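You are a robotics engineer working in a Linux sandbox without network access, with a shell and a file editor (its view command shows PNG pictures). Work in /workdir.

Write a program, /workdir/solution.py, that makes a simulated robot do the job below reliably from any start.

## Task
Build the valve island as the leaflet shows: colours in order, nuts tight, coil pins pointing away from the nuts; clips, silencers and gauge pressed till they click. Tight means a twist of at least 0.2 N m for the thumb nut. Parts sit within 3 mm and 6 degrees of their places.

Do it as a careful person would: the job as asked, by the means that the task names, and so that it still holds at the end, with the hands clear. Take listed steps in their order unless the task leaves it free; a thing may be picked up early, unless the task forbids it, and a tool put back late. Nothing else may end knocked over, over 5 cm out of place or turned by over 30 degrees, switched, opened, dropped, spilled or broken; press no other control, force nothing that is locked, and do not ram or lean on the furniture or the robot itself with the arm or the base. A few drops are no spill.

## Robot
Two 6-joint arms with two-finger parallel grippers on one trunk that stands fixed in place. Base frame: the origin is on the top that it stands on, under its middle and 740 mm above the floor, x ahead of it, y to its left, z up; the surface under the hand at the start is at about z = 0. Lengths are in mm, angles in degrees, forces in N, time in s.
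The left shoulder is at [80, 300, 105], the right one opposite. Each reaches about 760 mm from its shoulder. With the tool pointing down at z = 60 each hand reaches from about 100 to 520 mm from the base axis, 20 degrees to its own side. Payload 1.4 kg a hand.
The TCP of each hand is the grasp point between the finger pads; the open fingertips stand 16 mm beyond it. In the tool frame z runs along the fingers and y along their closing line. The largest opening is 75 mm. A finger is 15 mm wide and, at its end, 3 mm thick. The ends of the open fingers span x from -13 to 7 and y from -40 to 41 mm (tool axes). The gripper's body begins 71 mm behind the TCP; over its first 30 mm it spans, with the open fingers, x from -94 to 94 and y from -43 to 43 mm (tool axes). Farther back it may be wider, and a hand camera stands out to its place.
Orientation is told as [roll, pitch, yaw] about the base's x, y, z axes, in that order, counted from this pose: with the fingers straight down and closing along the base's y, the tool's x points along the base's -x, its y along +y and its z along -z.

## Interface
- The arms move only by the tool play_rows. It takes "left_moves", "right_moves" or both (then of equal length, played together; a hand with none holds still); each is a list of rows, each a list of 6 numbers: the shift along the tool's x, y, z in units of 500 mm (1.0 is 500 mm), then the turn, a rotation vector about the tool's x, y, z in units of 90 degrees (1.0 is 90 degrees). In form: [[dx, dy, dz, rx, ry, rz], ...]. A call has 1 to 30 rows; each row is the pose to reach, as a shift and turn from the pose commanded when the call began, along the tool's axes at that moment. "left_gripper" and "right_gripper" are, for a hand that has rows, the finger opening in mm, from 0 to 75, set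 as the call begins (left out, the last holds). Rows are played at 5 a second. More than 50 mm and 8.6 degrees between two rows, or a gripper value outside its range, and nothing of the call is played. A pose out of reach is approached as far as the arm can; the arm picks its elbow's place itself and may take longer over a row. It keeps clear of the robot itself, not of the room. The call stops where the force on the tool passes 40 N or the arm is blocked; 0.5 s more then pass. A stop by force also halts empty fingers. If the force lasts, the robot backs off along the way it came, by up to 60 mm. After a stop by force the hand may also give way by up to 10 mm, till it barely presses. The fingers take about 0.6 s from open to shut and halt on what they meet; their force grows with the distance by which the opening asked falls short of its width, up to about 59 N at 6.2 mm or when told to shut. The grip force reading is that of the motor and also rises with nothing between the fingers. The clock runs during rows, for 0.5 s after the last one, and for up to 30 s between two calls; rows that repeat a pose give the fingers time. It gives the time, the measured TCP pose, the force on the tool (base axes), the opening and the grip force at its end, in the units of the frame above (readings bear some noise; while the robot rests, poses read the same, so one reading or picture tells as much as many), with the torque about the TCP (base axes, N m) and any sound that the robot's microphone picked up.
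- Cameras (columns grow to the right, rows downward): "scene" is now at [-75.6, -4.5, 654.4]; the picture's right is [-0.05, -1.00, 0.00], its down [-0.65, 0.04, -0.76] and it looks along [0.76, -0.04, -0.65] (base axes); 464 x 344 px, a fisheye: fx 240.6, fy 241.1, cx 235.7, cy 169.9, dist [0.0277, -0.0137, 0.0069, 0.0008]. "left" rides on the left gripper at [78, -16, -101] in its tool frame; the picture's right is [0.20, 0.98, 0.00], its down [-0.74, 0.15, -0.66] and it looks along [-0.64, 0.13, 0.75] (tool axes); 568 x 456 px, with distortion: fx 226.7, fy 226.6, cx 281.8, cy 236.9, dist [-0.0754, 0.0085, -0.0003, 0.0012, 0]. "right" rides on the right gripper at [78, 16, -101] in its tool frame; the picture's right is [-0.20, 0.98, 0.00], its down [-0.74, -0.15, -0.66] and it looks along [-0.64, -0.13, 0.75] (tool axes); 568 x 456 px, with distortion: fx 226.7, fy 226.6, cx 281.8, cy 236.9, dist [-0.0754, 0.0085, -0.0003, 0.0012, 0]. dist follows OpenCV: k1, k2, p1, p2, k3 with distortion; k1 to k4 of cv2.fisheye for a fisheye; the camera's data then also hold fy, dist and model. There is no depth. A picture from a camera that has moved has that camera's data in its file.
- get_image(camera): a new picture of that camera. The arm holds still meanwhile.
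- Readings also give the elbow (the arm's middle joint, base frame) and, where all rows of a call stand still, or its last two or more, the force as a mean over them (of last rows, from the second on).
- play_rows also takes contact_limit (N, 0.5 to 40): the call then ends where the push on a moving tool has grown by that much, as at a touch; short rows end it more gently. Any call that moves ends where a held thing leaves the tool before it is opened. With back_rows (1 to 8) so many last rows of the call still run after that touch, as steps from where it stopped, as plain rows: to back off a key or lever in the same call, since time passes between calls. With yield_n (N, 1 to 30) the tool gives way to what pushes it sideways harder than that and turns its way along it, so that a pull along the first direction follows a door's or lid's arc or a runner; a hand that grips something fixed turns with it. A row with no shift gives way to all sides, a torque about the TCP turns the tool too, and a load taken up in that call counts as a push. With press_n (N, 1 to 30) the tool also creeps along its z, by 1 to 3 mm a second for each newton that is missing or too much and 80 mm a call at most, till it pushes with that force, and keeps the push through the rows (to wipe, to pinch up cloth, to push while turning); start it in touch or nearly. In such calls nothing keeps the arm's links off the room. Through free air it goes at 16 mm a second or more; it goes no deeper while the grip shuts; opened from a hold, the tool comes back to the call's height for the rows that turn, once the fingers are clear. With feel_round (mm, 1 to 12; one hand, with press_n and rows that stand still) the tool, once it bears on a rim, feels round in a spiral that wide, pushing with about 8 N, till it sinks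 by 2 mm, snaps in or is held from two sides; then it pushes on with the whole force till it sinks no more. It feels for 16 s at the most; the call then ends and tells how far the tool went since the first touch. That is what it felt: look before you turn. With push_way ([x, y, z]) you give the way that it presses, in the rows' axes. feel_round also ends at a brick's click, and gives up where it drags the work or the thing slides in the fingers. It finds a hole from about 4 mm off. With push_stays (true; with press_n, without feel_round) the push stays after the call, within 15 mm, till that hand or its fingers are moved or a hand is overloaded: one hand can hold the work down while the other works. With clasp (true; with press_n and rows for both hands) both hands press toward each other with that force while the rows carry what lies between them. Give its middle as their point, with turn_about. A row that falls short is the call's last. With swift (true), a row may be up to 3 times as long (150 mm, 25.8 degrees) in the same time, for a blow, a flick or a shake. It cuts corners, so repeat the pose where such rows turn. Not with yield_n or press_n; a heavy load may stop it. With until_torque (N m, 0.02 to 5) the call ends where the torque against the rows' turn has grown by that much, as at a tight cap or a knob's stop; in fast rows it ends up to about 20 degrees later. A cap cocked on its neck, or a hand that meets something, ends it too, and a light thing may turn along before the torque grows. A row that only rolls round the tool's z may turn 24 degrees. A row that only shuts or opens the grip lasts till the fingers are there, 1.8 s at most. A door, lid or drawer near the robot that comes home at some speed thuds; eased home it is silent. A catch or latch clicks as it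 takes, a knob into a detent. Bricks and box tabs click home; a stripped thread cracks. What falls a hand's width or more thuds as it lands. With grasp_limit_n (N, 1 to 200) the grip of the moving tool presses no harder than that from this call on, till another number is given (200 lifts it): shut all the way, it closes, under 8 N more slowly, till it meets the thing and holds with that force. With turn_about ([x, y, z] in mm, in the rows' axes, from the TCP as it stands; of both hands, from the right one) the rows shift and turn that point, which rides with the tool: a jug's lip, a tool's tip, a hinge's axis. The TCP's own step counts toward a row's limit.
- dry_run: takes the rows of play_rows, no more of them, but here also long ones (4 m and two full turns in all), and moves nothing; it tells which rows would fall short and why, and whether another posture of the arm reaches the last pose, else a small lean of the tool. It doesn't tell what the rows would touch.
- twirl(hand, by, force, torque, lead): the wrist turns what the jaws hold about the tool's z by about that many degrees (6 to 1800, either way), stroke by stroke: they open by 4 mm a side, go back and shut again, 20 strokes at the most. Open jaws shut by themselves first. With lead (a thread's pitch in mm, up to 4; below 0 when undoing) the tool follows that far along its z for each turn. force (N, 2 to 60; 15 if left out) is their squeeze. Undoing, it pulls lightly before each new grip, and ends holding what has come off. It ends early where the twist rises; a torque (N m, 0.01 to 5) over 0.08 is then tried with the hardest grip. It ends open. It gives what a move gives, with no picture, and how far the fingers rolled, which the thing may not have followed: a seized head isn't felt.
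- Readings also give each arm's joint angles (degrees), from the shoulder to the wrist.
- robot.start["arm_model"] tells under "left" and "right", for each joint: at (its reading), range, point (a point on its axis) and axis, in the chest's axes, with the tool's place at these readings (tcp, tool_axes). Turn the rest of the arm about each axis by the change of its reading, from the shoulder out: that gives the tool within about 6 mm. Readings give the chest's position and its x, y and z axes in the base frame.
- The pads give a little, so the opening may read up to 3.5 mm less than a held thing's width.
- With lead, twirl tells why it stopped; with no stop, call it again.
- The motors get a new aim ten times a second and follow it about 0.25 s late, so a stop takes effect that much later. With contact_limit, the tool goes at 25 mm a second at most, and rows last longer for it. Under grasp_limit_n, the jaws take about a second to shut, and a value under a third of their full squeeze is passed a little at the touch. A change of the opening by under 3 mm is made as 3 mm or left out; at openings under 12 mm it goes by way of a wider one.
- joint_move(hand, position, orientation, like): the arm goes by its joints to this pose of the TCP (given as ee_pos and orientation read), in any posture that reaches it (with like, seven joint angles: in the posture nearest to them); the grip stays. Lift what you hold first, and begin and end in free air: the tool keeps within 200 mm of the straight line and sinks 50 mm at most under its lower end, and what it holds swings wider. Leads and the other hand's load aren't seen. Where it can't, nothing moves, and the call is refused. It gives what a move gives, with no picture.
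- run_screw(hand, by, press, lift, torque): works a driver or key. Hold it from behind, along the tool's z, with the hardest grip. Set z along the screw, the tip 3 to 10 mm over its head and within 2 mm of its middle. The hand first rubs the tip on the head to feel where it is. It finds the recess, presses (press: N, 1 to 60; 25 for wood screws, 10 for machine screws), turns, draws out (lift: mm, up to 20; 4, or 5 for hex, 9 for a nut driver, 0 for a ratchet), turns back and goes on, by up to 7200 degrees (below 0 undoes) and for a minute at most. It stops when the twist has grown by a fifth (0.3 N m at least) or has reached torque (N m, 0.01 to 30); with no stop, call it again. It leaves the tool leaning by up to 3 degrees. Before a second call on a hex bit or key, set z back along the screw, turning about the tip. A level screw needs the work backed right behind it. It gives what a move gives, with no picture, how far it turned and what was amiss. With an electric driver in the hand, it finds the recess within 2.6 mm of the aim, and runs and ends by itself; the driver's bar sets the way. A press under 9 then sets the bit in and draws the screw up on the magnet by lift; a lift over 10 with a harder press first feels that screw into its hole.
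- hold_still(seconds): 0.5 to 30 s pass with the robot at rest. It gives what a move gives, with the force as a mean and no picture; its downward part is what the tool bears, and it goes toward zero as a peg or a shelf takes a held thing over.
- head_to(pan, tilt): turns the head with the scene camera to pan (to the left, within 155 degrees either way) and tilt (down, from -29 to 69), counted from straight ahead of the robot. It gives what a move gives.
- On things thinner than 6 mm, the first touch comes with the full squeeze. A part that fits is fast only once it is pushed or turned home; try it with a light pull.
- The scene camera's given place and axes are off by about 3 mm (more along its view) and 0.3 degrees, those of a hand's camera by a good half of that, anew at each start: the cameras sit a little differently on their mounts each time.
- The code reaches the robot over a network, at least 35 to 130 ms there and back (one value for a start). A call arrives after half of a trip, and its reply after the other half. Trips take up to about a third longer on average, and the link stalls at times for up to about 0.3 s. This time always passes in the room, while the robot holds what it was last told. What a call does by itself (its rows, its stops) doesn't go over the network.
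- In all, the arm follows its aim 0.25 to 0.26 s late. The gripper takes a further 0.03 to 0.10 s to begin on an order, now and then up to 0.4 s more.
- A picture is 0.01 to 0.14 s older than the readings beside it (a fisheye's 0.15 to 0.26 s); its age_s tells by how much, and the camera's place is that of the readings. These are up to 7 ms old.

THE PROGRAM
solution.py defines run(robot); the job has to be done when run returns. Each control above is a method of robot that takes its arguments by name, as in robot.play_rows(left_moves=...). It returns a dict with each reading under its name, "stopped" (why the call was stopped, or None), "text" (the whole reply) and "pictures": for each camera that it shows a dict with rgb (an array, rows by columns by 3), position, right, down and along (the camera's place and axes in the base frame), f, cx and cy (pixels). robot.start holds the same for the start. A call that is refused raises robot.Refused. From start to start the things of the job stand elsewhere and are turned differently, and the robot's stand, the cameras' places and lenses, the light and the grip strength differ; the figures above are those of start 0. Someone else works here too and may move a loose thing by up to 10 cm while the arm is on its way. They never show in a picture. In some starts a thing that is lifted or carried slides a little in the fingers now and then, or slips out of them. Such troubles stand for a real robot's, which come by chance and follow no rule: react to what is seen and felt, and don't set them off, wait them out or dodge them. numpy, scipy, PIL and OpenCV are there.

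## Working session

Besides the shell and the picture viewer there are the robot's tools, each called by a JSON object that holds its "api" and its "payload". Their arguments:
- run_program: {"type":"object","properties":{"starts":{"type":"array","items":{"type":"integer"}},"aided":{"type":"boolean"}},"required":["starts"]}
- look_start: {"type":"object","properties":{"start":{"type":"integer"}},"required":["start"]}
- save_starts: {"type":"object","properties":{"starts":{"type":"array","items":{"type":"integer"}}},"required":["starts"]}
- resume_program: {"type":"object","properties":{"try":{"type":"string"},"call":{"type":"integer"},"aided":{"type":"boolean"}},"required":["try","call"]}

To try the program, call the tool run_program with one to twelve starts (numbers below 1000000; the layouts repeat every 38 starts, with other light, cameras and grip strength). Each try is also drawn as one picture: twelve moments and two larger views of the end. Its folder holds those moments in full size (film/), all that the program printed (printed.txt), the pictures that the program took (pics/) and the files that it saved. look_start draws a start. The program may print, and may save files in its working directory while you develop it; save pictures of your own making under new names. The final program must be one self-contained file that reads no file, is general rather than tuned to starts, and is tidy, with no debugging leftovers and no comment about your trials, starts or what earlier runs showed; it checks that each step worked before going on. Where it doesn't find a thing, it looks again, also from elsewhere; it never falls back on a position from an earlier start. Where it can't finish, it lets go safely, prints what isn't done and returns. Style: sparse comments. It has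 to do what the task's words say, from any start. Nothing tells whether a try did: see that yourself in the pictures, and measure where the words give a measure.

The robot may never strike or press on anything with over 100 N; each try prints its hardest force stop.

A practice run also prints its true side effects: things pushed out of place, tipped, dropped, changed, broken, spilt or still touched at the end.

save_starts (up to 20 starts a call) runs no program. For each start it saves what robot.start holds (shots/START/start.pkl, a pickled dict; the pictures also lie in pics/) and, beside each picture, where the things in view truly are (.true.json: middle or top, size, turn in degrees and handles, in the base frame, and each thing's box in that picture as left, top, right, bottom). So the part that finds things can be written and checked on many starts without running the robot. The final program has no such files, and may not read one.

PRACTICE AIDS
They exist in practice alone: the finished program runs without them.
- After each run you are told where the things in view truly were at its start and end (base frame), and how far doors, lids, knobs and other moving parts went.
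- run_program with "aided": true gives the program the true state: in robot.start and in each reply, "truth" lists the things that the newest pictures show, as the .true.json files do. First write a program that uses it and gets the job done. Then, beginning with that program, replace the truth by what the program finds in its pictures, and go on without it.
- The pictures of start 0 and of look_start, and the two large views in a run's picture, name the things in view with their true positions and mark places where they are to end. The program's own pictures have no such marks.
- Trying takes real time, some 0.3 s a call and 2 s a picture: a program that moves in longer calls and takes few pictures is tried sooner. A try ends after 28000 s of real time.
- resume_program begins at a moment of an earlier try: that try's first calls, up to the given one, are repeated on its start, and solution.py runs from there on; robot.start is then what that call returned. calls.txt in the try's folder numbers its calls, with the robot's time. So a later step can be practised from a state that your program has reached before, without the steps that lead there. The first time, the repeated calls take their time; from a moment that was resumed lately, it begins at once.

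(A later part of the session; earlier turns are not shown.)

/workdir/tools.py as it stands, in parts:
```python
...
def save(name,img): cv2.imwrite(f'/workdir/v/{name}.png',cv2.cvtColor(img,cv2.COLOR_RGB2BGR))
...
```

```bash
cd /workdir; cat src/i_detect.py; sed -n 1,200p src/l_handle.py
```

```text
# ---------------------------------------------------------------- finding loose parts

# paint, share, mean tone and its deviations, once the mat has been brought to its usual colour
TONES = np.array([
    (MAT, 1.0, 2.72, -0.325, -0.22, 0.10, 0.025, 0.02), (MAT, 0.15, 2.52, -0.31, -0.22, 0.10, 0.04, 0.03),
    (STEEL, 0.8, 2.90, -0.11, -0.115, 0.12, 0.035, 0.03), (STEEL, 0.2, 2.60, -0.15, -0.14, 0.15, 0.06, 0.04),
    (DARK, 0.6, 2.30, -0.12, -0.10, 0.15, 0.06, 0.04), (DARK, 0.4, 2.10, -0.24, -0.18, 0.15, 0.08, 0.06),
    (RED, 1.0, 2.55, 0.55, -0.18, 0.20, 0.20, 0.05), (BLUE, 1.0, 2.55, -0.48, 0.28, 0.20, 0.06, 0.12),
    (GREEN, 0.85, 2.54, -0.70, -0.45, 0.18, 0.10, 0.055), (GREEN, 0.15, 2.75, -0.50, -0.34, 0.08, 0.06, 0.04),
    (YELLOW, 0.5, 2.85, 0.02, -1.00, 0.07, 0.05, 0.28), (YELLOW, 0.35, 2.58, -0.05, -0.95, 0.10, 0.07, 0.28),
    (YELLOW, 0.15, 3.02, -0.08, -0.35, 0.06, 0.04, 0.20), (BRASS, 0.45, 2.70, 0.04, -0.65, 0.08, 0.04, 0.10),
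    (BRASS, 0.4, 2.45, -0.10, -0.63, 0.09, 0.07, 0.12), (BRASS, 0.15, 2.93, -0.04, -0.40, 0.09, 0.05, 0.20),
    (WHITE, 0.55, 2.98, -0.10, -0.11, 0.10, 0.035, 0.03), (WHITE, 0.45, 2.65, -0.16, -0.15, 0.13, 0.05, 0.04),
    (MIRROR, 0.6, 2.57, -0.30, -0.22, 0.10, 0.05, 0.035), (MIRROR, 0.4, 2.70, -0.13, -0.13, 0.25, 0.06, 0.05),
    (HOLE, 1.0, 2.05, -0.25, -0.30, 0.20, 0.40, 0.30)], np.float32)
GRAIN = 2.0


def paint_gains(tones):
    """For each paint, how much better it explains a pixel than bare mat does, from -1 to 1."""
    squares = (((tones[..., None, :] - TONES[:, 2:5]) / TONES[:, 5:]) ** 2).sum(-1)
    odds = TONES[:, 1] / TONES[:, 5:].prod(1) / (1 + squares / 6) ** 4.5
    odds = odds @ (TONES[:, :1] == np.arange(len(PAINT))).astype(np.float32)
    fitness = np.log(0.05 + odds / odds.max(-1, keepdims=True))
    return (fitness - fitness[..., :1]) / 3


def patch_points(centre, ray, rows, columns):
    right = unit(np.cross(ray, EZ + 1e-4 * EX))
    down = np.cross(ray, right)
    i, j = np.mgrid[-rows:rows + 1, -columns:columns + 1] * GRAIN
    return centre + i[..., None] * down + j[..., None] * right


@functools.lru_cache(maxsize=None)
def template(kind, rest, yaw, slope, distance):
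    """The paints of a part seen from the -x side: which they are, and a mask for each."""
    pose, ray = rz(yaw) @ kind.rests[rest], ry(slope)[:3, 0]
    centre, half = apply(pose, kind.shape.middle), int(kind.shape.radius * 1.1 / GRAIN) + 1
    eye = centre - distance * ray
    points = patch_points(centre, ray, half, half)
    paint = cast([(kind.shape, pose)], eye, unit(points.reshape(-1, 3) - eye))[1].reshape(points.shape[:2])
    a, b = (int(half - np.abs(k - half).max()) for k in np.nonzero(paint))
    paint = paint[a:len(paint) - a, b:len(paint) - b]
    paints = np.unique(paint[paint > 0])
    return paints, (paint[..., None] == paints).astype(np.float32), centre


class Part:
    def __init__(self, kind, rest, pose, quality=1.0, distance=0.0):
        self.kind, self.rest, self.pose, self.quality, self.distance = kind, rest, pose, quality, distance
        self.trust, self.seen_by, self.failures, self.on_top = quality, (), 0, False

    @property
    def body(self):
        return self.kind.shape, self.pose

    @property
    def centre(self):
        return apply(self.pose, self.kind.shape.middle)

    @property
    def bottom(self):
        return apply(self.pose, self.kind.shape.rims[:, 0])[:, 2].min()

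    def rolled(self, rest):
        """The poses in which it would lie in the same place on another side."""
        body = self.kind.shape.solids[0]['spots'].mean(0)
        poses = [rz(bearing(self.pose[:3, 0]) + a) @ self.kind.rests[rest] for a in range(0, 360, 90)]
        return [shift(*(apply(self.pose, body) - apply(pose, body))[:2]) @ pose for pose in poses]


def spread_about(T, deviations):
    """Covariance in a body's own axes, from deviations along the axes of T (given in the body's frame)."""
    A = np.zeros((6, 6))
    A[:3, :3] = A[3:, 3:] = T[:3, :3]
    A[:3, 3:] = np.radians(np.cross(T[:3, 3], T[:3, :3].T).T)
    return A @ np.diag(np.square(deviations)) @ A.T


def lying_spread(kind, pose, along, up, tilt, yaw):
    """Covariance, in its own axes, of a part that lies on the bench."""
    return spread_about(inv(pose) @ shift(apply(pose, kind.shape.middle)), (along, along, up, tilt, tilt, yaw))


class Finder:
    """Explains what isn't mat in a view by parts. screens: bodies that are known and may hide things."""

    def __init__(self, view, screens, bounds, reach):
        self.view, self.screens, self.eye = view, screens, view.pose[:3, 3]
        self.rgb = (view.rgb * (PAINT[MAT] / mat_colour(view))).astype(np.float32)
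        grid = np.stack(np.meshgrid(*(np.arange(1, n, 3) for n in view.size)), -1)
        spots = view.at_height(grid, 0.0)
        clear = ((spots[:, :2] > bounds[:, 0] + 8) & (spots[:, :2] < bounds[:, 1] - 8)).all(1)
        clear &= norm(spots - self.eye, axis=1) < reach
        clear[clear] = cast(screens, self.eye, unit(spots[clear] - self.eye))[2] < 0
        clear = cv2.resize(clear.reshape(grid.shape[:2]).astype(np.uint8), None, fx=3, fy=3, interpolation=0)
        clear = np.pad(clear, (0, 3), 'edge')[:view.size[1], :view.size[0]]
        self.clear = cv2.erode(clear, np.ones((5, 5) if view.fisheye else (9, 9))) * (view.blind == 0)
        self.clear[self.rgb.max(2) < 4] = 0
        off = tone(cv2.GaussianBlur(self.rgb, None, 0.6)) - tone(PAINT[MAT])
        self.odd = ((norm(off[..., 1:], axis=2) > 0.12) | (off[..., 0] < -0.36)).astype(np.uint8)

    def sees(self, part):
        """The share of a part that would be in plain sight."""
        pixels = self.view.pixels(apply(part.pose, part.kind.shape.rims[::4, 0]))
        return float((self.view.inside(pixels) & (nearest(self.clear, pixels) > 0)).mean())

    def parts(self, kinds, near=None, within=np.inf, any_way=False):
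        found, free = [], self.clear.copy()
        count, labels = cv2.connectedComponents(cv2.dilate(self.odd * free, np.ones((3, 3))))
        for label in range(1, count):
            blob = (labels == label).astype(np.uint8)
            for _ in range(4):
                pixels = np.argwhere(cv2.erode(blob * self.odd * free, np.ones((2, 2))))[:, ::-1]
                if len(pixels) < 4:
                    break
                spots = self.view.at_height(pixels[::len(pixels) // 200 + 1], 12.0)
                area = len(pixels) * (norm(spots.mean(0) - self.eye) / self.view.focus[0]) ** 2
                if area < 50 or (near is not None and norm(spots[:, :2] - near[:2], axis=1).min() > within):
                    break
                part = self.explain(spots, blob, free, kinds, any_way)
                if part is None:
                    break
                found.append(part)
                free *= 1 - self.cover(part)
        return found

    def cover(self, part):
        mask = np.zeros_like(self.clear)
        for solid in part.kind.shape.solids:
            outline = self.view.pixels(apply(part.pose, solid['spots']))
            cv2.fillConvexPoly(mask, cv2.convexHull(np.rint(outline).astype(np.int32)), 1)
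        return cv2.dilate(mask, np.ones((3, 3) if self.view.fisheye else (7, 7)))

    def patch(self, centre, half):
        """A grid round a centre, square to the view: its points, pixels and paints' gains, and how it is seen."""
        ray, distance = unit(centre - self.eye), norm(centre - self.eye)
        points = patch_points(centre, ray, int(half / GRAIN), int(half / GRAIN))
        pixels, slope = self.view.pixels(points), int(round(angle(ray, ray * (1, 1, 0)) / 10)) * 10
        sight = bearing(ray), slope, 200 if distance < 270 else 380 if distance < 550 else 800
        return points, pixels, paint_gains(tone(sample(self.rgb, pixels))), sight

    def fallen(self, kind, around, others):
        """A part of this kind that lies on the island, the first of the screens, near a point. Or None."""
        island, frame, options = Room(hull(*self.screens[0])), self.screens[0][1], []
        seats = np.array([(frame @ seat.pose)[:3, 3] for seat in SEATS if seat.kind is kind])
        for level in (DECK, DECK + 30, DECK + 60):
            points, gains, known, sight = self.news(around * (1, 1, 0) + (level + 15) * EZ, others)
            guesses = []
            for rest in range(len(kind.rests)):
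                found = self.match(kind, rest, gains, points, sight, level)
                guesses += found[:1] + [f for f in found if abs(wrap(f[1] - found[0][1])) > 60][:3]
            for *_, rest, pose in sorted(guesses, key=lambda guess: -guess[0])[:8]:
                middle = shift(apply(pose, kind.shape.middle))
                wedged = [(shift(0, 0, -5) @ middle @ rx(a) @ inv(middle) @ pose, 12)
                          for a in (-40, 40) if level == DECK + 30]
                for start, slack in [(pose, 0), (pose, 8)] + wedged:
                    score, part = self.judge(kind, rest, start, gains, points, known, slack)
                    spots = apply(part.pose, kind.shape.rims[:, 0])
                    free, borne = (island.distances(spots - sunk * EZ).min() for sunk in (0, 6))
                    seated = part.pose[2, 2] > 0.9 and norm((seats - part.pose[:3, 3])[:, :2], axis=1).min() < 6
                    if free > -4 - slack / 4 and borne < 0 and not seated and score > 12 and part.quality > 0.28:
                        part.on_top = True
                        options.append((score * part.quality * (1 - slack / 100), part))
        return max(options, key=lambda option: option[0], default=(0, None))[1]

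    def news(self, centre, others):
        """A patch over the island, with gains that count from the paint that the island itself would show."""
        points, pixels, gains, sight = self.patch(centre, 130)
        _, usual, body = cast(self.screens + others, self.eye, unit(points.reshape(-1, 3) - self.eye))
        usual = (usual[:, None] == np.arange(len(PAINT))).astype(np.uint8).reshape(gains.shape)
        gains -= np.where(cv2.dilate(usual, np.ones((2, 2))), gains, -2).max(-1, keepdims=True)
        known = self.view.inside(pixels, 1) & (body <= 0).reshape(gains.shape[:2])
        over = np.abs(apply(inv(self.screens[0][1]), self.view.at_height(pixels, centre[2]))[:, :2]) < (70, 170)
        gains = np.where(over.all(1).reshape(*known.shape, 1), gains, np.minimum(gains, 0)) * known[..., None]
        return points, gains.astype(np.float32), known, sight

    def explain(self, spots, blob, free, kinds, any_way):
        centre = np.median(spots, 0)
        points, pixels, gains, sight = self.patch(centre, min(norm(spots - centre, axis=1).max() + 62, 150))
        known = self.view.inside(pixels, 1) & (nearest(free, pixels) > 0)
        own = nearest(cv2.dilate(blob, np.ones((5, 5))), pixels) > 0
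        gains = (np.where(own[..., None], gains, np.minimum(gains, 0.1)) * known[..., None]).astype(np.float32)
        amounts = np.maximum(gains[own], 0).sum(0)
        kinds = [k for k in kinds if amounts[k.paint] > 0.2 * amounts.max()]
        worth, best, closely = 0.0, None, any_way and not self.view.fisheye
        for unusual in (False, True):
            guesses, more = [], []
            for kind, rest in ((k, r) for k in kinds for r in range(len(k.rests)) if (r >= k.usual) == unusual):
                found = self.match(kind, rest, gains, points, sight)
                guesses += found[:1] + [f for f in found if abs(wrap(f[1] - found[0][1])) > 60][:2]
                if closely and best and kind is best.kind:
                    more += found if kind.turned else [(0, 0, kind, rest, pose) for pose in best.rolled(rest)]
            guesses = sorted(guesses, key=lambda guess: -guess[0])[:9 if unusual else 5] + more
            score, part = max((self.judge(*guess[2:], gains, points, known) for guess in guesses),
                              key=lambda j: j[0] * (j[1].quality if unusual else 1), default=(0.0, None))
            if score > 0 and (best is None or (0.93 if closely else 0.8) * score * part.quality > worth * best.quality):
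                worth, best = score, part
            if not any_way and (self.view.fisheye or best and best.quality > 0.55):
                break
        return best if worth > 12 and best.quality > 0.2 else None

    def match(self, kind, rest, gains, points, sight, level=0.0):
        """The likeliest place of a part for each yaw, the best first."""
        found = []
        for yaw in kind.yaws(rest, 20):
            paints, masks, centre = template(kind, rest, yaw, *sight[1:])
            scores = cv2.matchTemplate(np.ascontiguousarray(gains[..., paints[:4]]),
                                       np.ascontiguousarray(masks[..., :4]), cv2.TM_CCORR)
            _, score, _, (j, i) = cv2.minMaxLoc(scores)
            way = points[i + len(masks) // 2, j + masks.shape[1] // 2] - self.eye
            spot = self.eye + way * (level + centre[2] - self.eye[2]) / min(way[2], -1.0)
            found.append((score, yaw, kind, rest, shift(*spot[:2], level) @ rz(sight[0] + yaw) @ kind.rests[rest]))
        return sorted(found, key=lambda f: -f[0])

    def judge(self, kind, rest, pose, gains, points, known, slack=0):
        reaches = (2, 1.5, 1.5) if self.view.fisheye else (6, 4, 3, 2)
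        spread = lying_spread(kind, pose, 6, 1.5 + slack / 2, 0.5 + slack, 12)
        fit = Fit(self.view, kind.shape, pose, spread, self.screens, reaches)
        paint = cast([(kind.shape, fit.pose)], self.eye, unit(points.reshape(-1, 3) - self.eye))[1]
        cells, gains = np.flatnonzero(paint), gains.reshape(len(paint), -1)
        facing_up = (paint[cells] == MIRROR) & (gains[cells, STEEL] > gains[cells, MIRROR]) & (rest > 0)
        paint[cells[facing_up]] = STEEL
        score = gains[cells, paint[cells]].sum()
        telling = paint[cells] != MIRROR
        shown = known.ravel()[cells][telling].sum()
        quality = min(score / (shown + 0.25 * (telling.sum() - shown) + 1), 1.0) * np.sqrt(fit.score)
        part = Part(kind, rest, fit.pose, quality, norm(fit.pose[:3, 3] - self.eye))
        return score * (0.5 + 0.5 * fit.score), part


# ---------------------------------------------------------------- looking round, picking up, laying down

HEAD_POSES = ((28, 60), (-28, 60))
LESSONS = ((40, 0, -20), (-60, 55, -35), (-20, -55, -5), (80, -20, -45), (0, 25, -10), (0, 0, -30))
PATIENCE, NO_PLAN = 3800, 70


class Handler(World):
    def travel(self, arm, q, opening=None, settle=False, again=True):
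        opening, arm.trim = arm.opening if opening is None else opening, np.zeros(6)
        router = Router(self, arm, opening if arm.part is None else arm.width)
        if arm.adrift:
            for path in router.ways_up(arm.q)[:1]:
                with contextlib.suppress(Shortfall):
                    if len(path) > 1:
                        arm.follow(path)
            arm.jump(arm.q)
        paths = router.route(arm.q, q)
        if len(paths) > 1 and len(paths[0]) > 1 and opening != arm.opening:
            arm.follow(paths.pop(0))
        if opening != arm.opening and max(path[:, 2].max() for path in paths) > FOLDED:
            arm.grip(opening)
        arm.follow(*paths, grip=None if opening == arm.opening else opening, settle=settle)
        if again and norm(gap(arm.tcp, arm.frames(q)[6])[:3]) > (7.5 if settle else 16):
            arm.adrift = True
            self.travel(arm, q, opening, settle, False)

    def make_room(self, arm):
        if np.abs(arm.q - arm.park).max() > 8:
            self.travel(arm, arm.park)

    def look_at(self, arm, target, like=None, distance=245):
        """A picture of a point by a hand's camera; an empty hand opens for it."""
        if arm.time > PATIENCE:
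            raise Unfinished('the job takes too long')
        self.make_room(arm.other)
        opening = 75.0 if arm.part is None else None
        for q in itertools.islice(Router(self, arm, opening or arm.width).lookouts(target, like, distance), 4):
            try:
                Router(self, arm, opening or arm.width).route(arm.q, q)
            except NoWay:
                continue
            self.travel(arm, q, opening)
            return arm.picture()
        raise NoWay(f'the {arm.name} hand gets no view')

    def prepare(self):
        """Finds the fixed things, parks the arms, and lets each hand learn its errors on the manifold."""
        for pose in ((), (0, 48), (25, 48), (-25, 48)):
            view = self.scene(*pose)
            fit = find_manifold(view)
            if fit.score > 0.6:
                break
        else:
            raise Unfinished('the manifold was not found')
        self.origin = shift(*fit.pose[:2, 3]) @ rz(bearing(fit.pose[:3, 0]))
        views = [view] + [self.scene(*pose) for pose in HEAD_POSES]
        self.furnish(views)
        for view in views:
            self.sight_island(view)
            self.take_stock(view)
        for arm in self.arms:
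            arm.park = self.parking(arm, 45)
        for arm in self.arms * 2:
            with contextlib.suppress(Trouble):
                self.make_room(arm)
        views += [self.scene(*pose) for pose in HEAD_POSES]
        self.furnish(views)
        for view in views[-2:]:
            self.take_stock(view)
        for arm in self.arms:
            self.calibrate(arm)

    def furnish(self, views):
        self.mat = find_mat(views)
        self.mat[0, 0] = max(self.mat[0, 0], -40)
        leaflet = max((find_leaflet(view, self.manifold) for view in views[::2]), key=lambda fit: fit.score)
        rail = max((find_rail(view) for view in views), key=lambda fit: fit.score)
        self.furniture = [(LEAFLET, leaflet.pose)] + [(RAIL, rail.pose)] * (rail.score > 0.6)

    def parking(self, arm, outward):
        room = Room(self.solids())
        poses = [TUCKED + (arm.side * heading, 0, 0, 0, 0, 0) for heading in range(outward, -16, -15)]
        return next((q for q in poses if hand_clearance(arm, q, room, 75, enough=50) >= 45), poses[-1])

    def calibrate(self, arm):
        seen = 0
        for along, yaw, lean in LESSONS:
            target = apply(self.manifold, (0, 30 * arm.side + along, DECK))
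            try:
                view = self.look_at(arm, target, rz(bearing(target - arm.foot) / 2 + yaw) @ ry(lean) @ DOWN, 270)
            except Trouble:
                continue
            self.sight_fingers(view)
            if self.sight_island(view):
                self.take_stock(view)
                seen += 1
            if seen == 4:
                return
        if seen < 2:
            raise Unfinished(f'the {arm.name} hand does not see the manifold')

    def search(self, kind):
        """Looks with the head, then with the hands wherever least has been seen, till a part of this kind shows."""
        self.unseen = np.maximum(self.unseen, 0.3)
        for outward in (45, 0):
            for arm in self.arms:
                self.travel(arm, self.parking(arm, outward))
            for pose in HEAD_POSES:
                self.take_stock(self.scene(*pose))
            if self.candidates(kind, 0.4):
                return
        hidden = Room([solid for body in self.bodies() for solid in hull(*body)]).distances(SPOTS).min(0) < 15
        (near, far), (right, left) = self.mat
        open_spots = ((SPOTS[:, :2] > (near + 20, right + 50)) & (SPOTS[:, :2] < (far - 50, left))).all(1) & ~hidden
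        open_spots &= np.min([norm(SPOTS[:, :2] - arm.foot[:2], axis=1) for arm in self.arms], 0) < 680
        first = [apply(self.manifold, (0, y, DECK)) for y in (0, -110, 110) if kind is self.dropped]
        for _ in range(30):
            target = first.pop(0) if first else self.least_seen(open_spots)
            with contextlib.suppress(Trouble):
                arm = min(self.arms, key=lambda a: norm(target - a.foot))
                self.take_stock(self.look_at(arm, target, distance=280), target, any_way=True)
            if self.candidates(kind, 0.35):
                return
        raise Unfinished(f'no {kind.name} was found')

    def least_seen(self, open_spots):
        """The middle of the patch where a part may best have been missed."""
        weights, patches = self.unseen * open_spots, norm(SPOTS[:, None] - SPOTS[None, ::2], axis=2) < 110
        if self.last_seen is not None:
            weights *= 1 + 10 * (norm(SPOTS - self.last_seen, axis=1) < 160)
        patch = patches[:, (weights @ patches).argmax()]
        self.unseen[patch] *= 0.4
        return np.average(SPOTS, 0, weights * patch + 1e-9)

    def choose(self, seat, parts, ways):
        """The part that is easiest to take for a seat, and the plan for it."""
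        options = []
        for way in ways:
            for part in parts:
                plan = Plan(self, part, seat, way)
                doubt = 20 * max(0.5 - part.quality, 0) + 4 * part.failures - 3 * bool(part.seen_by)
                options.append((min(plan.cost, NO_PLAN) + doubt, part, plan))
            if any(cost < (HAND_OVER + 3 if way == DIRECT else np.inf) and plan.pick for cost, _, plan in options):
                break
        return min(options, key=lambda option: option[0])[1:]

    def fetch(self, seat):
        """Gets a part into a hand, held so that it can go to its seat."""
        for _ in range(18):
            parts = self.candidates(seat.kind, 0.15)
            if not parts:
                self.search(seat.kind)
                continue
            parts = [part for part in parts if part.on_top and part.failures < 3] or parts
            part, plan = self.choose(seat, parts, (DIRECT, DETOUR, ROUGH))
            if part.quality > 0.45:
                self.last_seen = part.centre
            if self.take(part, plan):
                if plan.next_rest is None:
                    return plan.place
                self.lay_down(plan.place, plan.next_rest)
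        raise Trouble(f'no {seat.kind.name} could be picked up')

    def take(self, part, plan):
        """One step toward holding a part: a close look, clearing round it, or the pick. Tells if it is held."""
        arm = plan.pick.arm if plan.pick else min(self.arms, key=lambda a: norm(part.centre - a.foot))
        if arm not in part.seen_by:
            self.inspect(arm, part, plan.pick and plan.pick.tool)
        elif part.failures > 2.5 and part.quality > 0.4 and self.shove(arm, part):
            part.failures, part.seen_by = 0.5, ()
        elif plan.pick:
            return self.pick(part, plan.pick, plan.way == ROUGH)
        else:
            part.failures, part.seen_by = part.failures + 1, ()
            near = [p for p in self.loose if p is not part and norm(p.centre - part.centre) < 170]
            other = next((p for p in [None, *near] if Plan(self, part, plan.seat, ROUGH, [p]).pick), None)
            if other and part.failures < 4:
                self.set_aside(other)
        return False

    def shove(self, arm, part):
        """Slides a part that can't be gripped where it lies a little way with the shut fingers. Tells if it did."""
        self.make_room(arm.other)
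        for T, stroke in itertools.islice(shoves(self, arm, part), 1):
            arm.misses.append(T)
            with contextlib.suppress(NoWay, Shortfall):
                self.travel(arm, arm.solve(arm.over(T, LIFT)), 0.0, settle=True)
                T = shift((self.refit(arm.picture(), part).pose - part.pose)[:3, 3] * (1, 1, 0)) @ T
                arm.follow(arm.line(T), speed=0.25, settle=True)
                arm.follow(arm.line(shift(stroke) @ T, arm.solve(T)), speed=0.1)
                part.pose = shift(0.85 * stroke) @ part.pose
                self.rise(arm, LIFT)
                return True
        return False

    def set_aside(self, part):
        """Moves a part to where it is easily reached."""
```

```bash
cd /workdir; sed -n 200,330p src/l_handle.py; cat dev.py; cat replay.py; ls runs/023_start306/pics | grep png | tr '\n' ' '; python - <<'E'
from PIL import Image
import glob
fs=['000_scene','003_scene','006_scene','015_scene','018_scene','053_scene','056_scene','062_scene','065_scene']
W=Image.new('RGB',(464*3,344*3))
for i,f in enumerate(fs):
    W.paste(Image.open(f'runs/023_start306/pics/{f}.png').convert('RGB'),((i%3)*464,(i//3)*344))
W.save('/tmp/m306.png')
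fs=sorted(glob.glob('runs/023_start306/pics/*_left.png'))
fs=[f for f in fs if int(f.split('/')[-1][:3])>=47][:20]
W=Image.new('RGB',(340*5,273*4))
for i,f in enumerate(fs):
    W.paste(Image.open(f).convert('RGB').resize((340,273)),((i%5)*340,(i//5)*273))
W.save('/tmp/m306b.png'); print(fs)
E
```

```text
        """Moves a part to where it is easily reached."""
        seat, spot = next(seat for seat in SEATS[::-1] if seat.kind is part.kind), part.centre
        for _ in range(6):
            parts = [p for p in self.loose if p.kind is part.kind and norm(p.centre - spot) < 30]
            if not parts:
                return
            part, plan = self.choose(seat, parts, (ASIDE, ROUGH))
            if plan.pick is None:
                return
            if self.take(part, plan):
                return self.lay_down(plan.place, plan.next_rest)

    def clear_ahead(self, seat):
        """Brings out the parts that the island would shut in once this seat is filled."""
        later = SEATS[SEATS.index(seat) + 1:]
        for part in list(self.loose):
            last = next((s for s in later[::-1] if s.kind is part.kind), None)
            if last and part in self.loose and part.quality > 0.4 and norm(part.centre - self.manifold[:3, 3]) < 330:
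                gone = [p for p in self.loose if KINDS.index(p.kind) < KINDS.index(part.kind)]
                if Plan(self, part, last, DETOUR, gone, last.island).pick is None:
                    easy_now = Plan(self, part, last, DETOUR, gone).pick
                    if easy_now or not Plan(self, part, last, ROUGH, gone, last.island).pick:
                        self.set_aside(part)

    def inspect(self, arm, part, like):
        """Looks at a part and what lies round it from close by."""
        centre = part.centre
        part.trust = 0.0
        try:
            view = self.look_at(arm, centre, like)
        except NoWay:
            part.seen_by, part.failures = {arm, *part.seen_by}, part.failures + 0.5
            self.refuted += [centre] * 3 * (part.quality < 0.5)
            return
        found = self.take_stock(view, centre, 140)
        there = [p for p in found if p.kind is part.kind and norm(p.centre - centre) < 30]
        if not any(p.quality > 0.83 for p in there):
            for doubtful in there:
                doubtful.trust = 0.0
            found += self.take_stock(view, centre, 25 if there else 140, any_way=True)
        self.inspected.append((part, view.pose[:3, 3]))
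        for new in self.loose:
            before = [old for old, _ in self.inspected if norm(new.centre - old.centre) < 24]
            new.failures = max(old.failures for old in [new, *before])
            seen_by = {arm, *part.seen_by} if part in before else {arm}
            new.seen_by = seen_by if new in found and norm(new.centre - centre) < 60 else ()
        if part in self.loose:
            self.loose.remove(part)
        if not any(p.kind is part.kind and norm(p.centre - centre) < 30 for p in self.loose):
            self.refuted.append(centre)

    def grasp(self, part, stance, rough=False):
        """Shuts the fingers on a part after a last look at it. Tells if they hold it."""
        arm = stance.arm
        self.make_room(arm.other)
        try:
            self.travel(arm, arm.solve(arm.over(stance.tool, LIFT, True)), stance.opening, settle=True)
        except (NoWay, Shortfall):
            part.failures += 0.5
            return False
        fit = self.refit(arm.picture(), part)
        part.seen_by = ()
        if fit.score < max(0.66 - 0.1 * part.failures, 0.4) or norm(fit.pose[:3, 3] - part.pose[:3, 3]) > 10:
            part.failures += 0.5
            return False
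        T = fit.pose @ inv(part.pose) @ stance.tool
        part.pose, part.failures = fit.pose, part.failures + 1
        above = arm.line(arm.over(T, LIFT - 8, True))
        with contextlib.suppress(Shortfall):
            arm.follow(above, arm.line(shift(0, 0, 1) @ T, above[-1]), speed=0.35, settle=True)
            arm.settle(T, 1.8, 3)
        off = gap(arm.tcp, T)
        if norm(off[:3]) < 7 + 3 * rough:
            arm.grip(0, 200 if stance.proper else 22)
        loose = rough or not stance.proper
        widest = min(stance.width + 2.5 + 20 * loose, stance.opening - 2)
        if not max(stance.width - 4.5 - 12 * loose, 4) < arm.width < widest:
            self.let_go(arm, stance.opening)
            return False
        arm.part, arm.in_hand = part, nudge(np.eye(4), off * (1, 0, 1, 0, 1, 0)) @ inv(stance.grip)
        arm.held_width = arm.width
        return True

    def pick(self, part, stance, rough):
        stance.arm.misses.append(stance.tool)
        if not self.grasp(part, stance, rough):
            return False
        stance.arm.misses.pop()
        self.loose.remove(part)
        self.inspected, self.last_seen = [], None
        self.rise(stance.arm, LIFT)
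        return True

    def rise(self, arm, height):
        """Goes straight up, or at the end of the reach up and a little inward."""
        arm.trim, inward = np.zeros(6), unit((arm.foot - arm.tcp[:3, 3]) * (1, 1, 0))
        for pull in (0, 0.3, 1):
            path = arm.line(shift(height * pull * inward) @ arm.over(arm.tcp, height))
            leeway = arm.leeway(path, arm.width)
            path = path[np.minimum.accumulate(leeway) > min(leeway[0] - 1, -2)]
            if len(path) > 0.5 * len(leeway) + 0.5:
                return arm.follow(path, speed=0.4)

    def let_go(self, arm, opening, lift=LIFT):
        arm.part = None
        arm.grip(opening)
        self.rise(arm, lift)

    def lay_down(self, stance, rest):
        arm, part = stance.arm, stance.arm.part
        self.travel(arm, arm.solve(shift(0, 0, LIFT) @ stance.tool), settle=True)
        self.sight_held(arm.picture())
        T = stance.part_pose @ inv(arm.in_hand)
        if not arm.holds:
            raise Trouble(f'the {part.kind.name} slipped out')
        if not (arm.leeway(arm.solve(T)) > 0 and (LOW_POINTS @ T[2] > LOW_MARGINS - 2.5).all()):
            T = stance.tool
            T[2, 3] -= min(apply(T @ arm.in_hand, part.kind.shape.rims[:, 0])[:, 2].min(), (LOW_POINTS @ T[2]).min())
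        arm.follow(arm.line(shift(0, 0, 4) @ T), speed=0.35, settle=True)
        q = arm.solve(T)
        arm.play(arm.shaken(q + arm.give(q, -2 * EZ), (1.0, 0.75)))
        self.loose.append(Part(part.kind, rest, stance.part_pose))
        self.let_go(arm, stance.opening)

    def put_away(self, arm):
        """Lays down a part however it lies in the fingers."""
        part, room, options = arm.part, self.room_for(arm, FINISHED), []
        part.pose, opening = arm.tcp @ arm.in_hand, min(arm.width + 22, 75)
        axes = slice(2, 3) if part.kind.turned else slice(0, 3)
        spots = free_spots(self, room, part)
        for lean, yaw, spot in itertools.product(range(-50, 41, 5), range(-120, 121, 40), spots):
import glob, sys
from tools import *
for f in sorted(glob.glob('/workdir/src/[a-y]_*.py')): exec(compile(open(f).read(),f,'exec'))
np.set_printoptions(precision=2,suppress=True,linewidth=200)
def draw(view,items,k=3,margin=15,flip=True,crop=True,rgb=None):
    """items: (shape,pose,others) or Fit"""
    im=up(np.clip(view.rgb if rgb is None else rgb,0,255).astype(np.uint8),k); allp=[]
    for it in items:
        if isinstance(it,Fit):
            if not hasattr(it,'edges'): continue
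            px=view.pixels(apply(it.pose,it.edges.points)); g=it.good
        else:
            e=Edges(view,*it); px=e.pixels; g=np.ones(len(px))*.7
        allp.append(px)
        for p,q in zip(px,g): cv2.circle(im,tuple(np.rint(((p+.5)*k-.5)*4).astype(int)),4,(0,255,255) if q>.5 else (255,0,255),-1,cv2.LINE_AA,2)
    if crop and allp and len(np.concatenate(allp)):
        p=np.concatenate(allp); a=np.maximum(p.min(0)-margin,0)*k; b=(p.max(0)+margin)*k
        im=im[int(a[1]):int(b[1]),int(a[0]):int(b[0])]
    return np.ascontiguousarray(im[::-1,::-1] if flip and not view.fisheye else im)
def bundle(make,par,views,poses,spread,fixed=(),reaches=(6,5,4,3,3,2,2,2),others=None,sig=3.):
    """fit shape parameters and one pose per view"""
    names=[k for k in par if k not in fixed]; par=dict(par); p0=dict(par); poses=list(poses); guess=list(poses); n=len(names)
    for reach in reaches:
        sh=make(par); shs=[make({**par,k:par[k]+1e-3}) for k in names]
        rows=[]
        for i,v in enumerate(views):
            ot=others[i] if others else ()
            poses[i]=Fit(v,sh,guess[i],spread,ot,(reach,),start=poses[i]).pose
            e=Edges(v,sh,poses[i],ot); off,tr=e.match(v,e.pixels,reach); eye=apply(inv(poses[i]),v.pose[:3,3])
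            J=np.zeros((len(off),n+6*len(views)))
            for j,s in enumerate(shs):
                pts=s.outline(eye)[0]
                if len(pts)==len(sh.outline(eye)[0]): J[:,j]=((v.pixels(apply(poses[i],pts[e.ids]))-e.pixels)*e.normals).sum(1)*1e3
            for j,d in enumerate(np.eye(6)): J[:,n+6*i+j]=((v.pixels(apply(nudge(poses[i],.01*d),e.points))-e.pixels)*e.normals).sum(1)*100
            rows.append((J,off,tr*e.weight))
        J,off,w0=[np.concatenate(x) for x in zip(*rows)]
        J[np.abs(J).max(1)>60]=0
        pr=np.r_[np.full(n,1/sig**2),np.tile(1/np.array(spread,float)**2,len(views))]
        dr=np.r_[[par[k]-p0[k] for k in names],np.concatenate([gap(g,p) for g,p in zip(guess,poses)])]
        st=np.zeros(J.shape[1])
        for width in np.linspace(reach,max(reach/3,.7),6):
            w=w0/(1+((off-J@st)/width)**2)**2/.25
            H=J.T@(w[:,None]*J)+np.diag(pr); st=np.linalg.solve(H,J.T@(w*off)-pr*dr)
        for j,k in enumerate(names): par[k]+=st[j]
        poses=[nudge(p,st[n+6*i:n+6*i+6]) for i,p in enumerate(poses)]
    sd=np.sqrt(np.diag(np.linalg.inv(H)))
    print('  '.join(f'{k}={par[k]:.2f}({sd[j]:.2f})' for j,k in enumerate(names)),'| med',np.median(np.abs(off-J@st)[w0>.3]).round(2))
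    return par,poses
def gba(items,par,sig,reaches=(6,5,4,3,3,2,2,2),show=True):
    """items: list of (view, fn(par)->(shape,pose), names of parameters that matter, keep(points)->mask)"""
    names=list(par); par=dict(par); p0=dict(par)
    for reach in reaches:
        rows=[]
        for v,fn,use,keep in items:
            sh,T=fn(par); e=Edges(v,sh,T); off,tr=e.match(v,e.pixels,reach); J=np.zeros((len(off),len(names)))
            n0=len(sh.outline(np.ones(3))[0])
            for k in use:
                s2,T2=fn({**par,k:par[k]+1e-3}); pts=s2.outline(apply(inv(T2),v.pose[:3,3]))[0]
                if len(pts)==n0: J[:,names.index(k)]=((v.pixels(apply(T2,pts[e.ids]))-e.pixels)*e.normals).sum(1)*1e3
            rows.append((J,off,tr*e.weight*(keep(e) if keep else 1)))
        J,off,w0=[np.concatenate(x) for x in zip(*rows)]
        pr=np.array([1/sig(k)**2 for k in names]); dr=np.array([par[k]-p0[k] for k in names]); st=np.zeros(len(names))
        for width in np.linspace(reach,max(reach/3,.7),6):
            w=w0/(1+((off-J@st)/width)**2)**2/.25
            H=J.T@(w[:,None]*J)+np.diag(pr); st=np.linalg.solve(H,J.T@(w*off)-pr*dr)
        for j,k in enumerate(names): par[k]+=st[j]
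    sd=np.sqrt(np.diag(np.linalg.inv(H)))
    if show: print('  '.join(f'{k}={par[k]:.2f}({sd[j]:.2f})' for j,k in enumerate(names) if k[0]!='_'),'| med',np.median(np.abs(off-J@st)[w0>.3]).round(2))
    return par
def getlog(run):
    d=sorted(glob.glob(f'/workdir/runs/{run:03d}_*'))[0] if isinstance(run,int) else run
    log,notes=pickle.load(open(d+'/log.pkl','rb')); return log,notes
def unpack(o):
    o=dict(o)
    if o.get('pictures'): o['pictures']={k:{**p,'rgb':cv2.imdecode(p['rgb'],-1)} for k,p in o['pictures'].items()}
    return o
"""replay a logged run from a seat's snapshot up to a call"""
from an32 import *
from an32 import _restore
class Stop(BaseException): pass
class Rep:
    Refused=KeyError
    def __init__(s,log,i,end): s.log,s.i,s.end=log,i,end; s.start=unpack(log[0][2])
    def __getattr__(s,name):
        def call(**k):
            if s.i>s.end: raise Stop('end')
            n,kk,o=s.log[s.i]
            if n!=name: raise Stop(f'diverged at {s.i}: {name} vs {n}')
            s.i+=1; return unpack(o)
        return call
def replay(run,k,end,hook=None):
    log,notes=pickle.load(open(run+'/log.pkl','rb')); n=next(n for n in notes if n[1]=='seat' and n[2]==k)
    r=Rep(log,n[0],end); W=Builder(r)
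    last=[l[2] for l in log[:n[0]] if 'left_ee_pos' in l[2]][-1]
    for a in W.arms: a.reading=None; a.read(last)
    _restore(W,n[3],k)
    if hook: hook(W)
    try: W.mount(SEATS[k])
    except Stop as e: print('stop',e)
    return W
def stock(W,c=None,r=250): return [(p.kind.name,p.rest,tuple(p.centre[:2].round().astype(int).tolist()),round(float(p.quality),2)) for p in W.loose if c is None or norm(p.centre[:2]-c[:2])<r]
def blockers(W,p,arm,q,opening):
    S=W.solids([p]); f=arm.frames(q); groups=[moved(f[6],b) for b in hand_balls(arm.side,round(opening))]+[arm_balls(f)+[0,0,0,6]]
    R=Room(S); out=[]
    for g,b in enumerate(groups):
        d=(R.distances(b[:,:3])-b[:,3]).min(1); j=d.argmin()
        if d[j]<4: out.append((g,round(d[j],1),S[j][0][:3,3].round(),S[j][1].round()))
    return out
000_left.png 000_right.png 000_scene.png 003_scene.png 006_scene.png 015_scene.png 018_scene.png 022_left.png 025_left.png 028_left.png 031_left.png 035_right.png 038_right.png 041_right.png 043_right.png 047_left.png 053_scene.png 056_scene.png 062_scene.png 065_scene.png 067_left.png 070_left.png 072_left.png 075_left.png 077_left.png 081_right.png 083_right.png 087_left.png 089_left.png 092_left.png 094_left.png 097_left.png 099_left.png 101_left.png 104_left.png 106_left.png 110_right.png 113_left.png 116_left.png 118_left.png 122_right.png 125_left.png 129_right.png 132_left.png 135_left.png 137_left.png 140_right.png 144_left.png 147_right.png 151_left.png ['runs/023_start306/pics/047_left.png', 'runs/023_start306/pics/067_left.png', 'runs/023_start306/pics/070_left.png', 'runs/023_start306/pics/072_left.png', 'runs/023_start306/pics/075_left.png', 'runs/023_start306/pics/077_left.png', 'runs/023_start306/pics/087_left.png', 'runs/023_start306/pics/089_left.png', 'runs/023_start306/pics/092_left.png',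 'runs/023_start306/pics/094_left.png', 'runs/023_start306/pics/097_left.png', 'runs/023_start306/pics/099_left.png', 'runs/023_start306/pics/101_left.png', 'runs/023_start306/pics/104_left.png', 'runs/023_start306/pics/106_left.png', 'runs/023_start306/pics/113_left.png', 'runs/023_start306/pics/116_left.png', 'runs/023_start306/pics/118_left.png', 'runs/023_start306/pics/125_left.png', 'runs/023_start306/pics/132_left.png']
```

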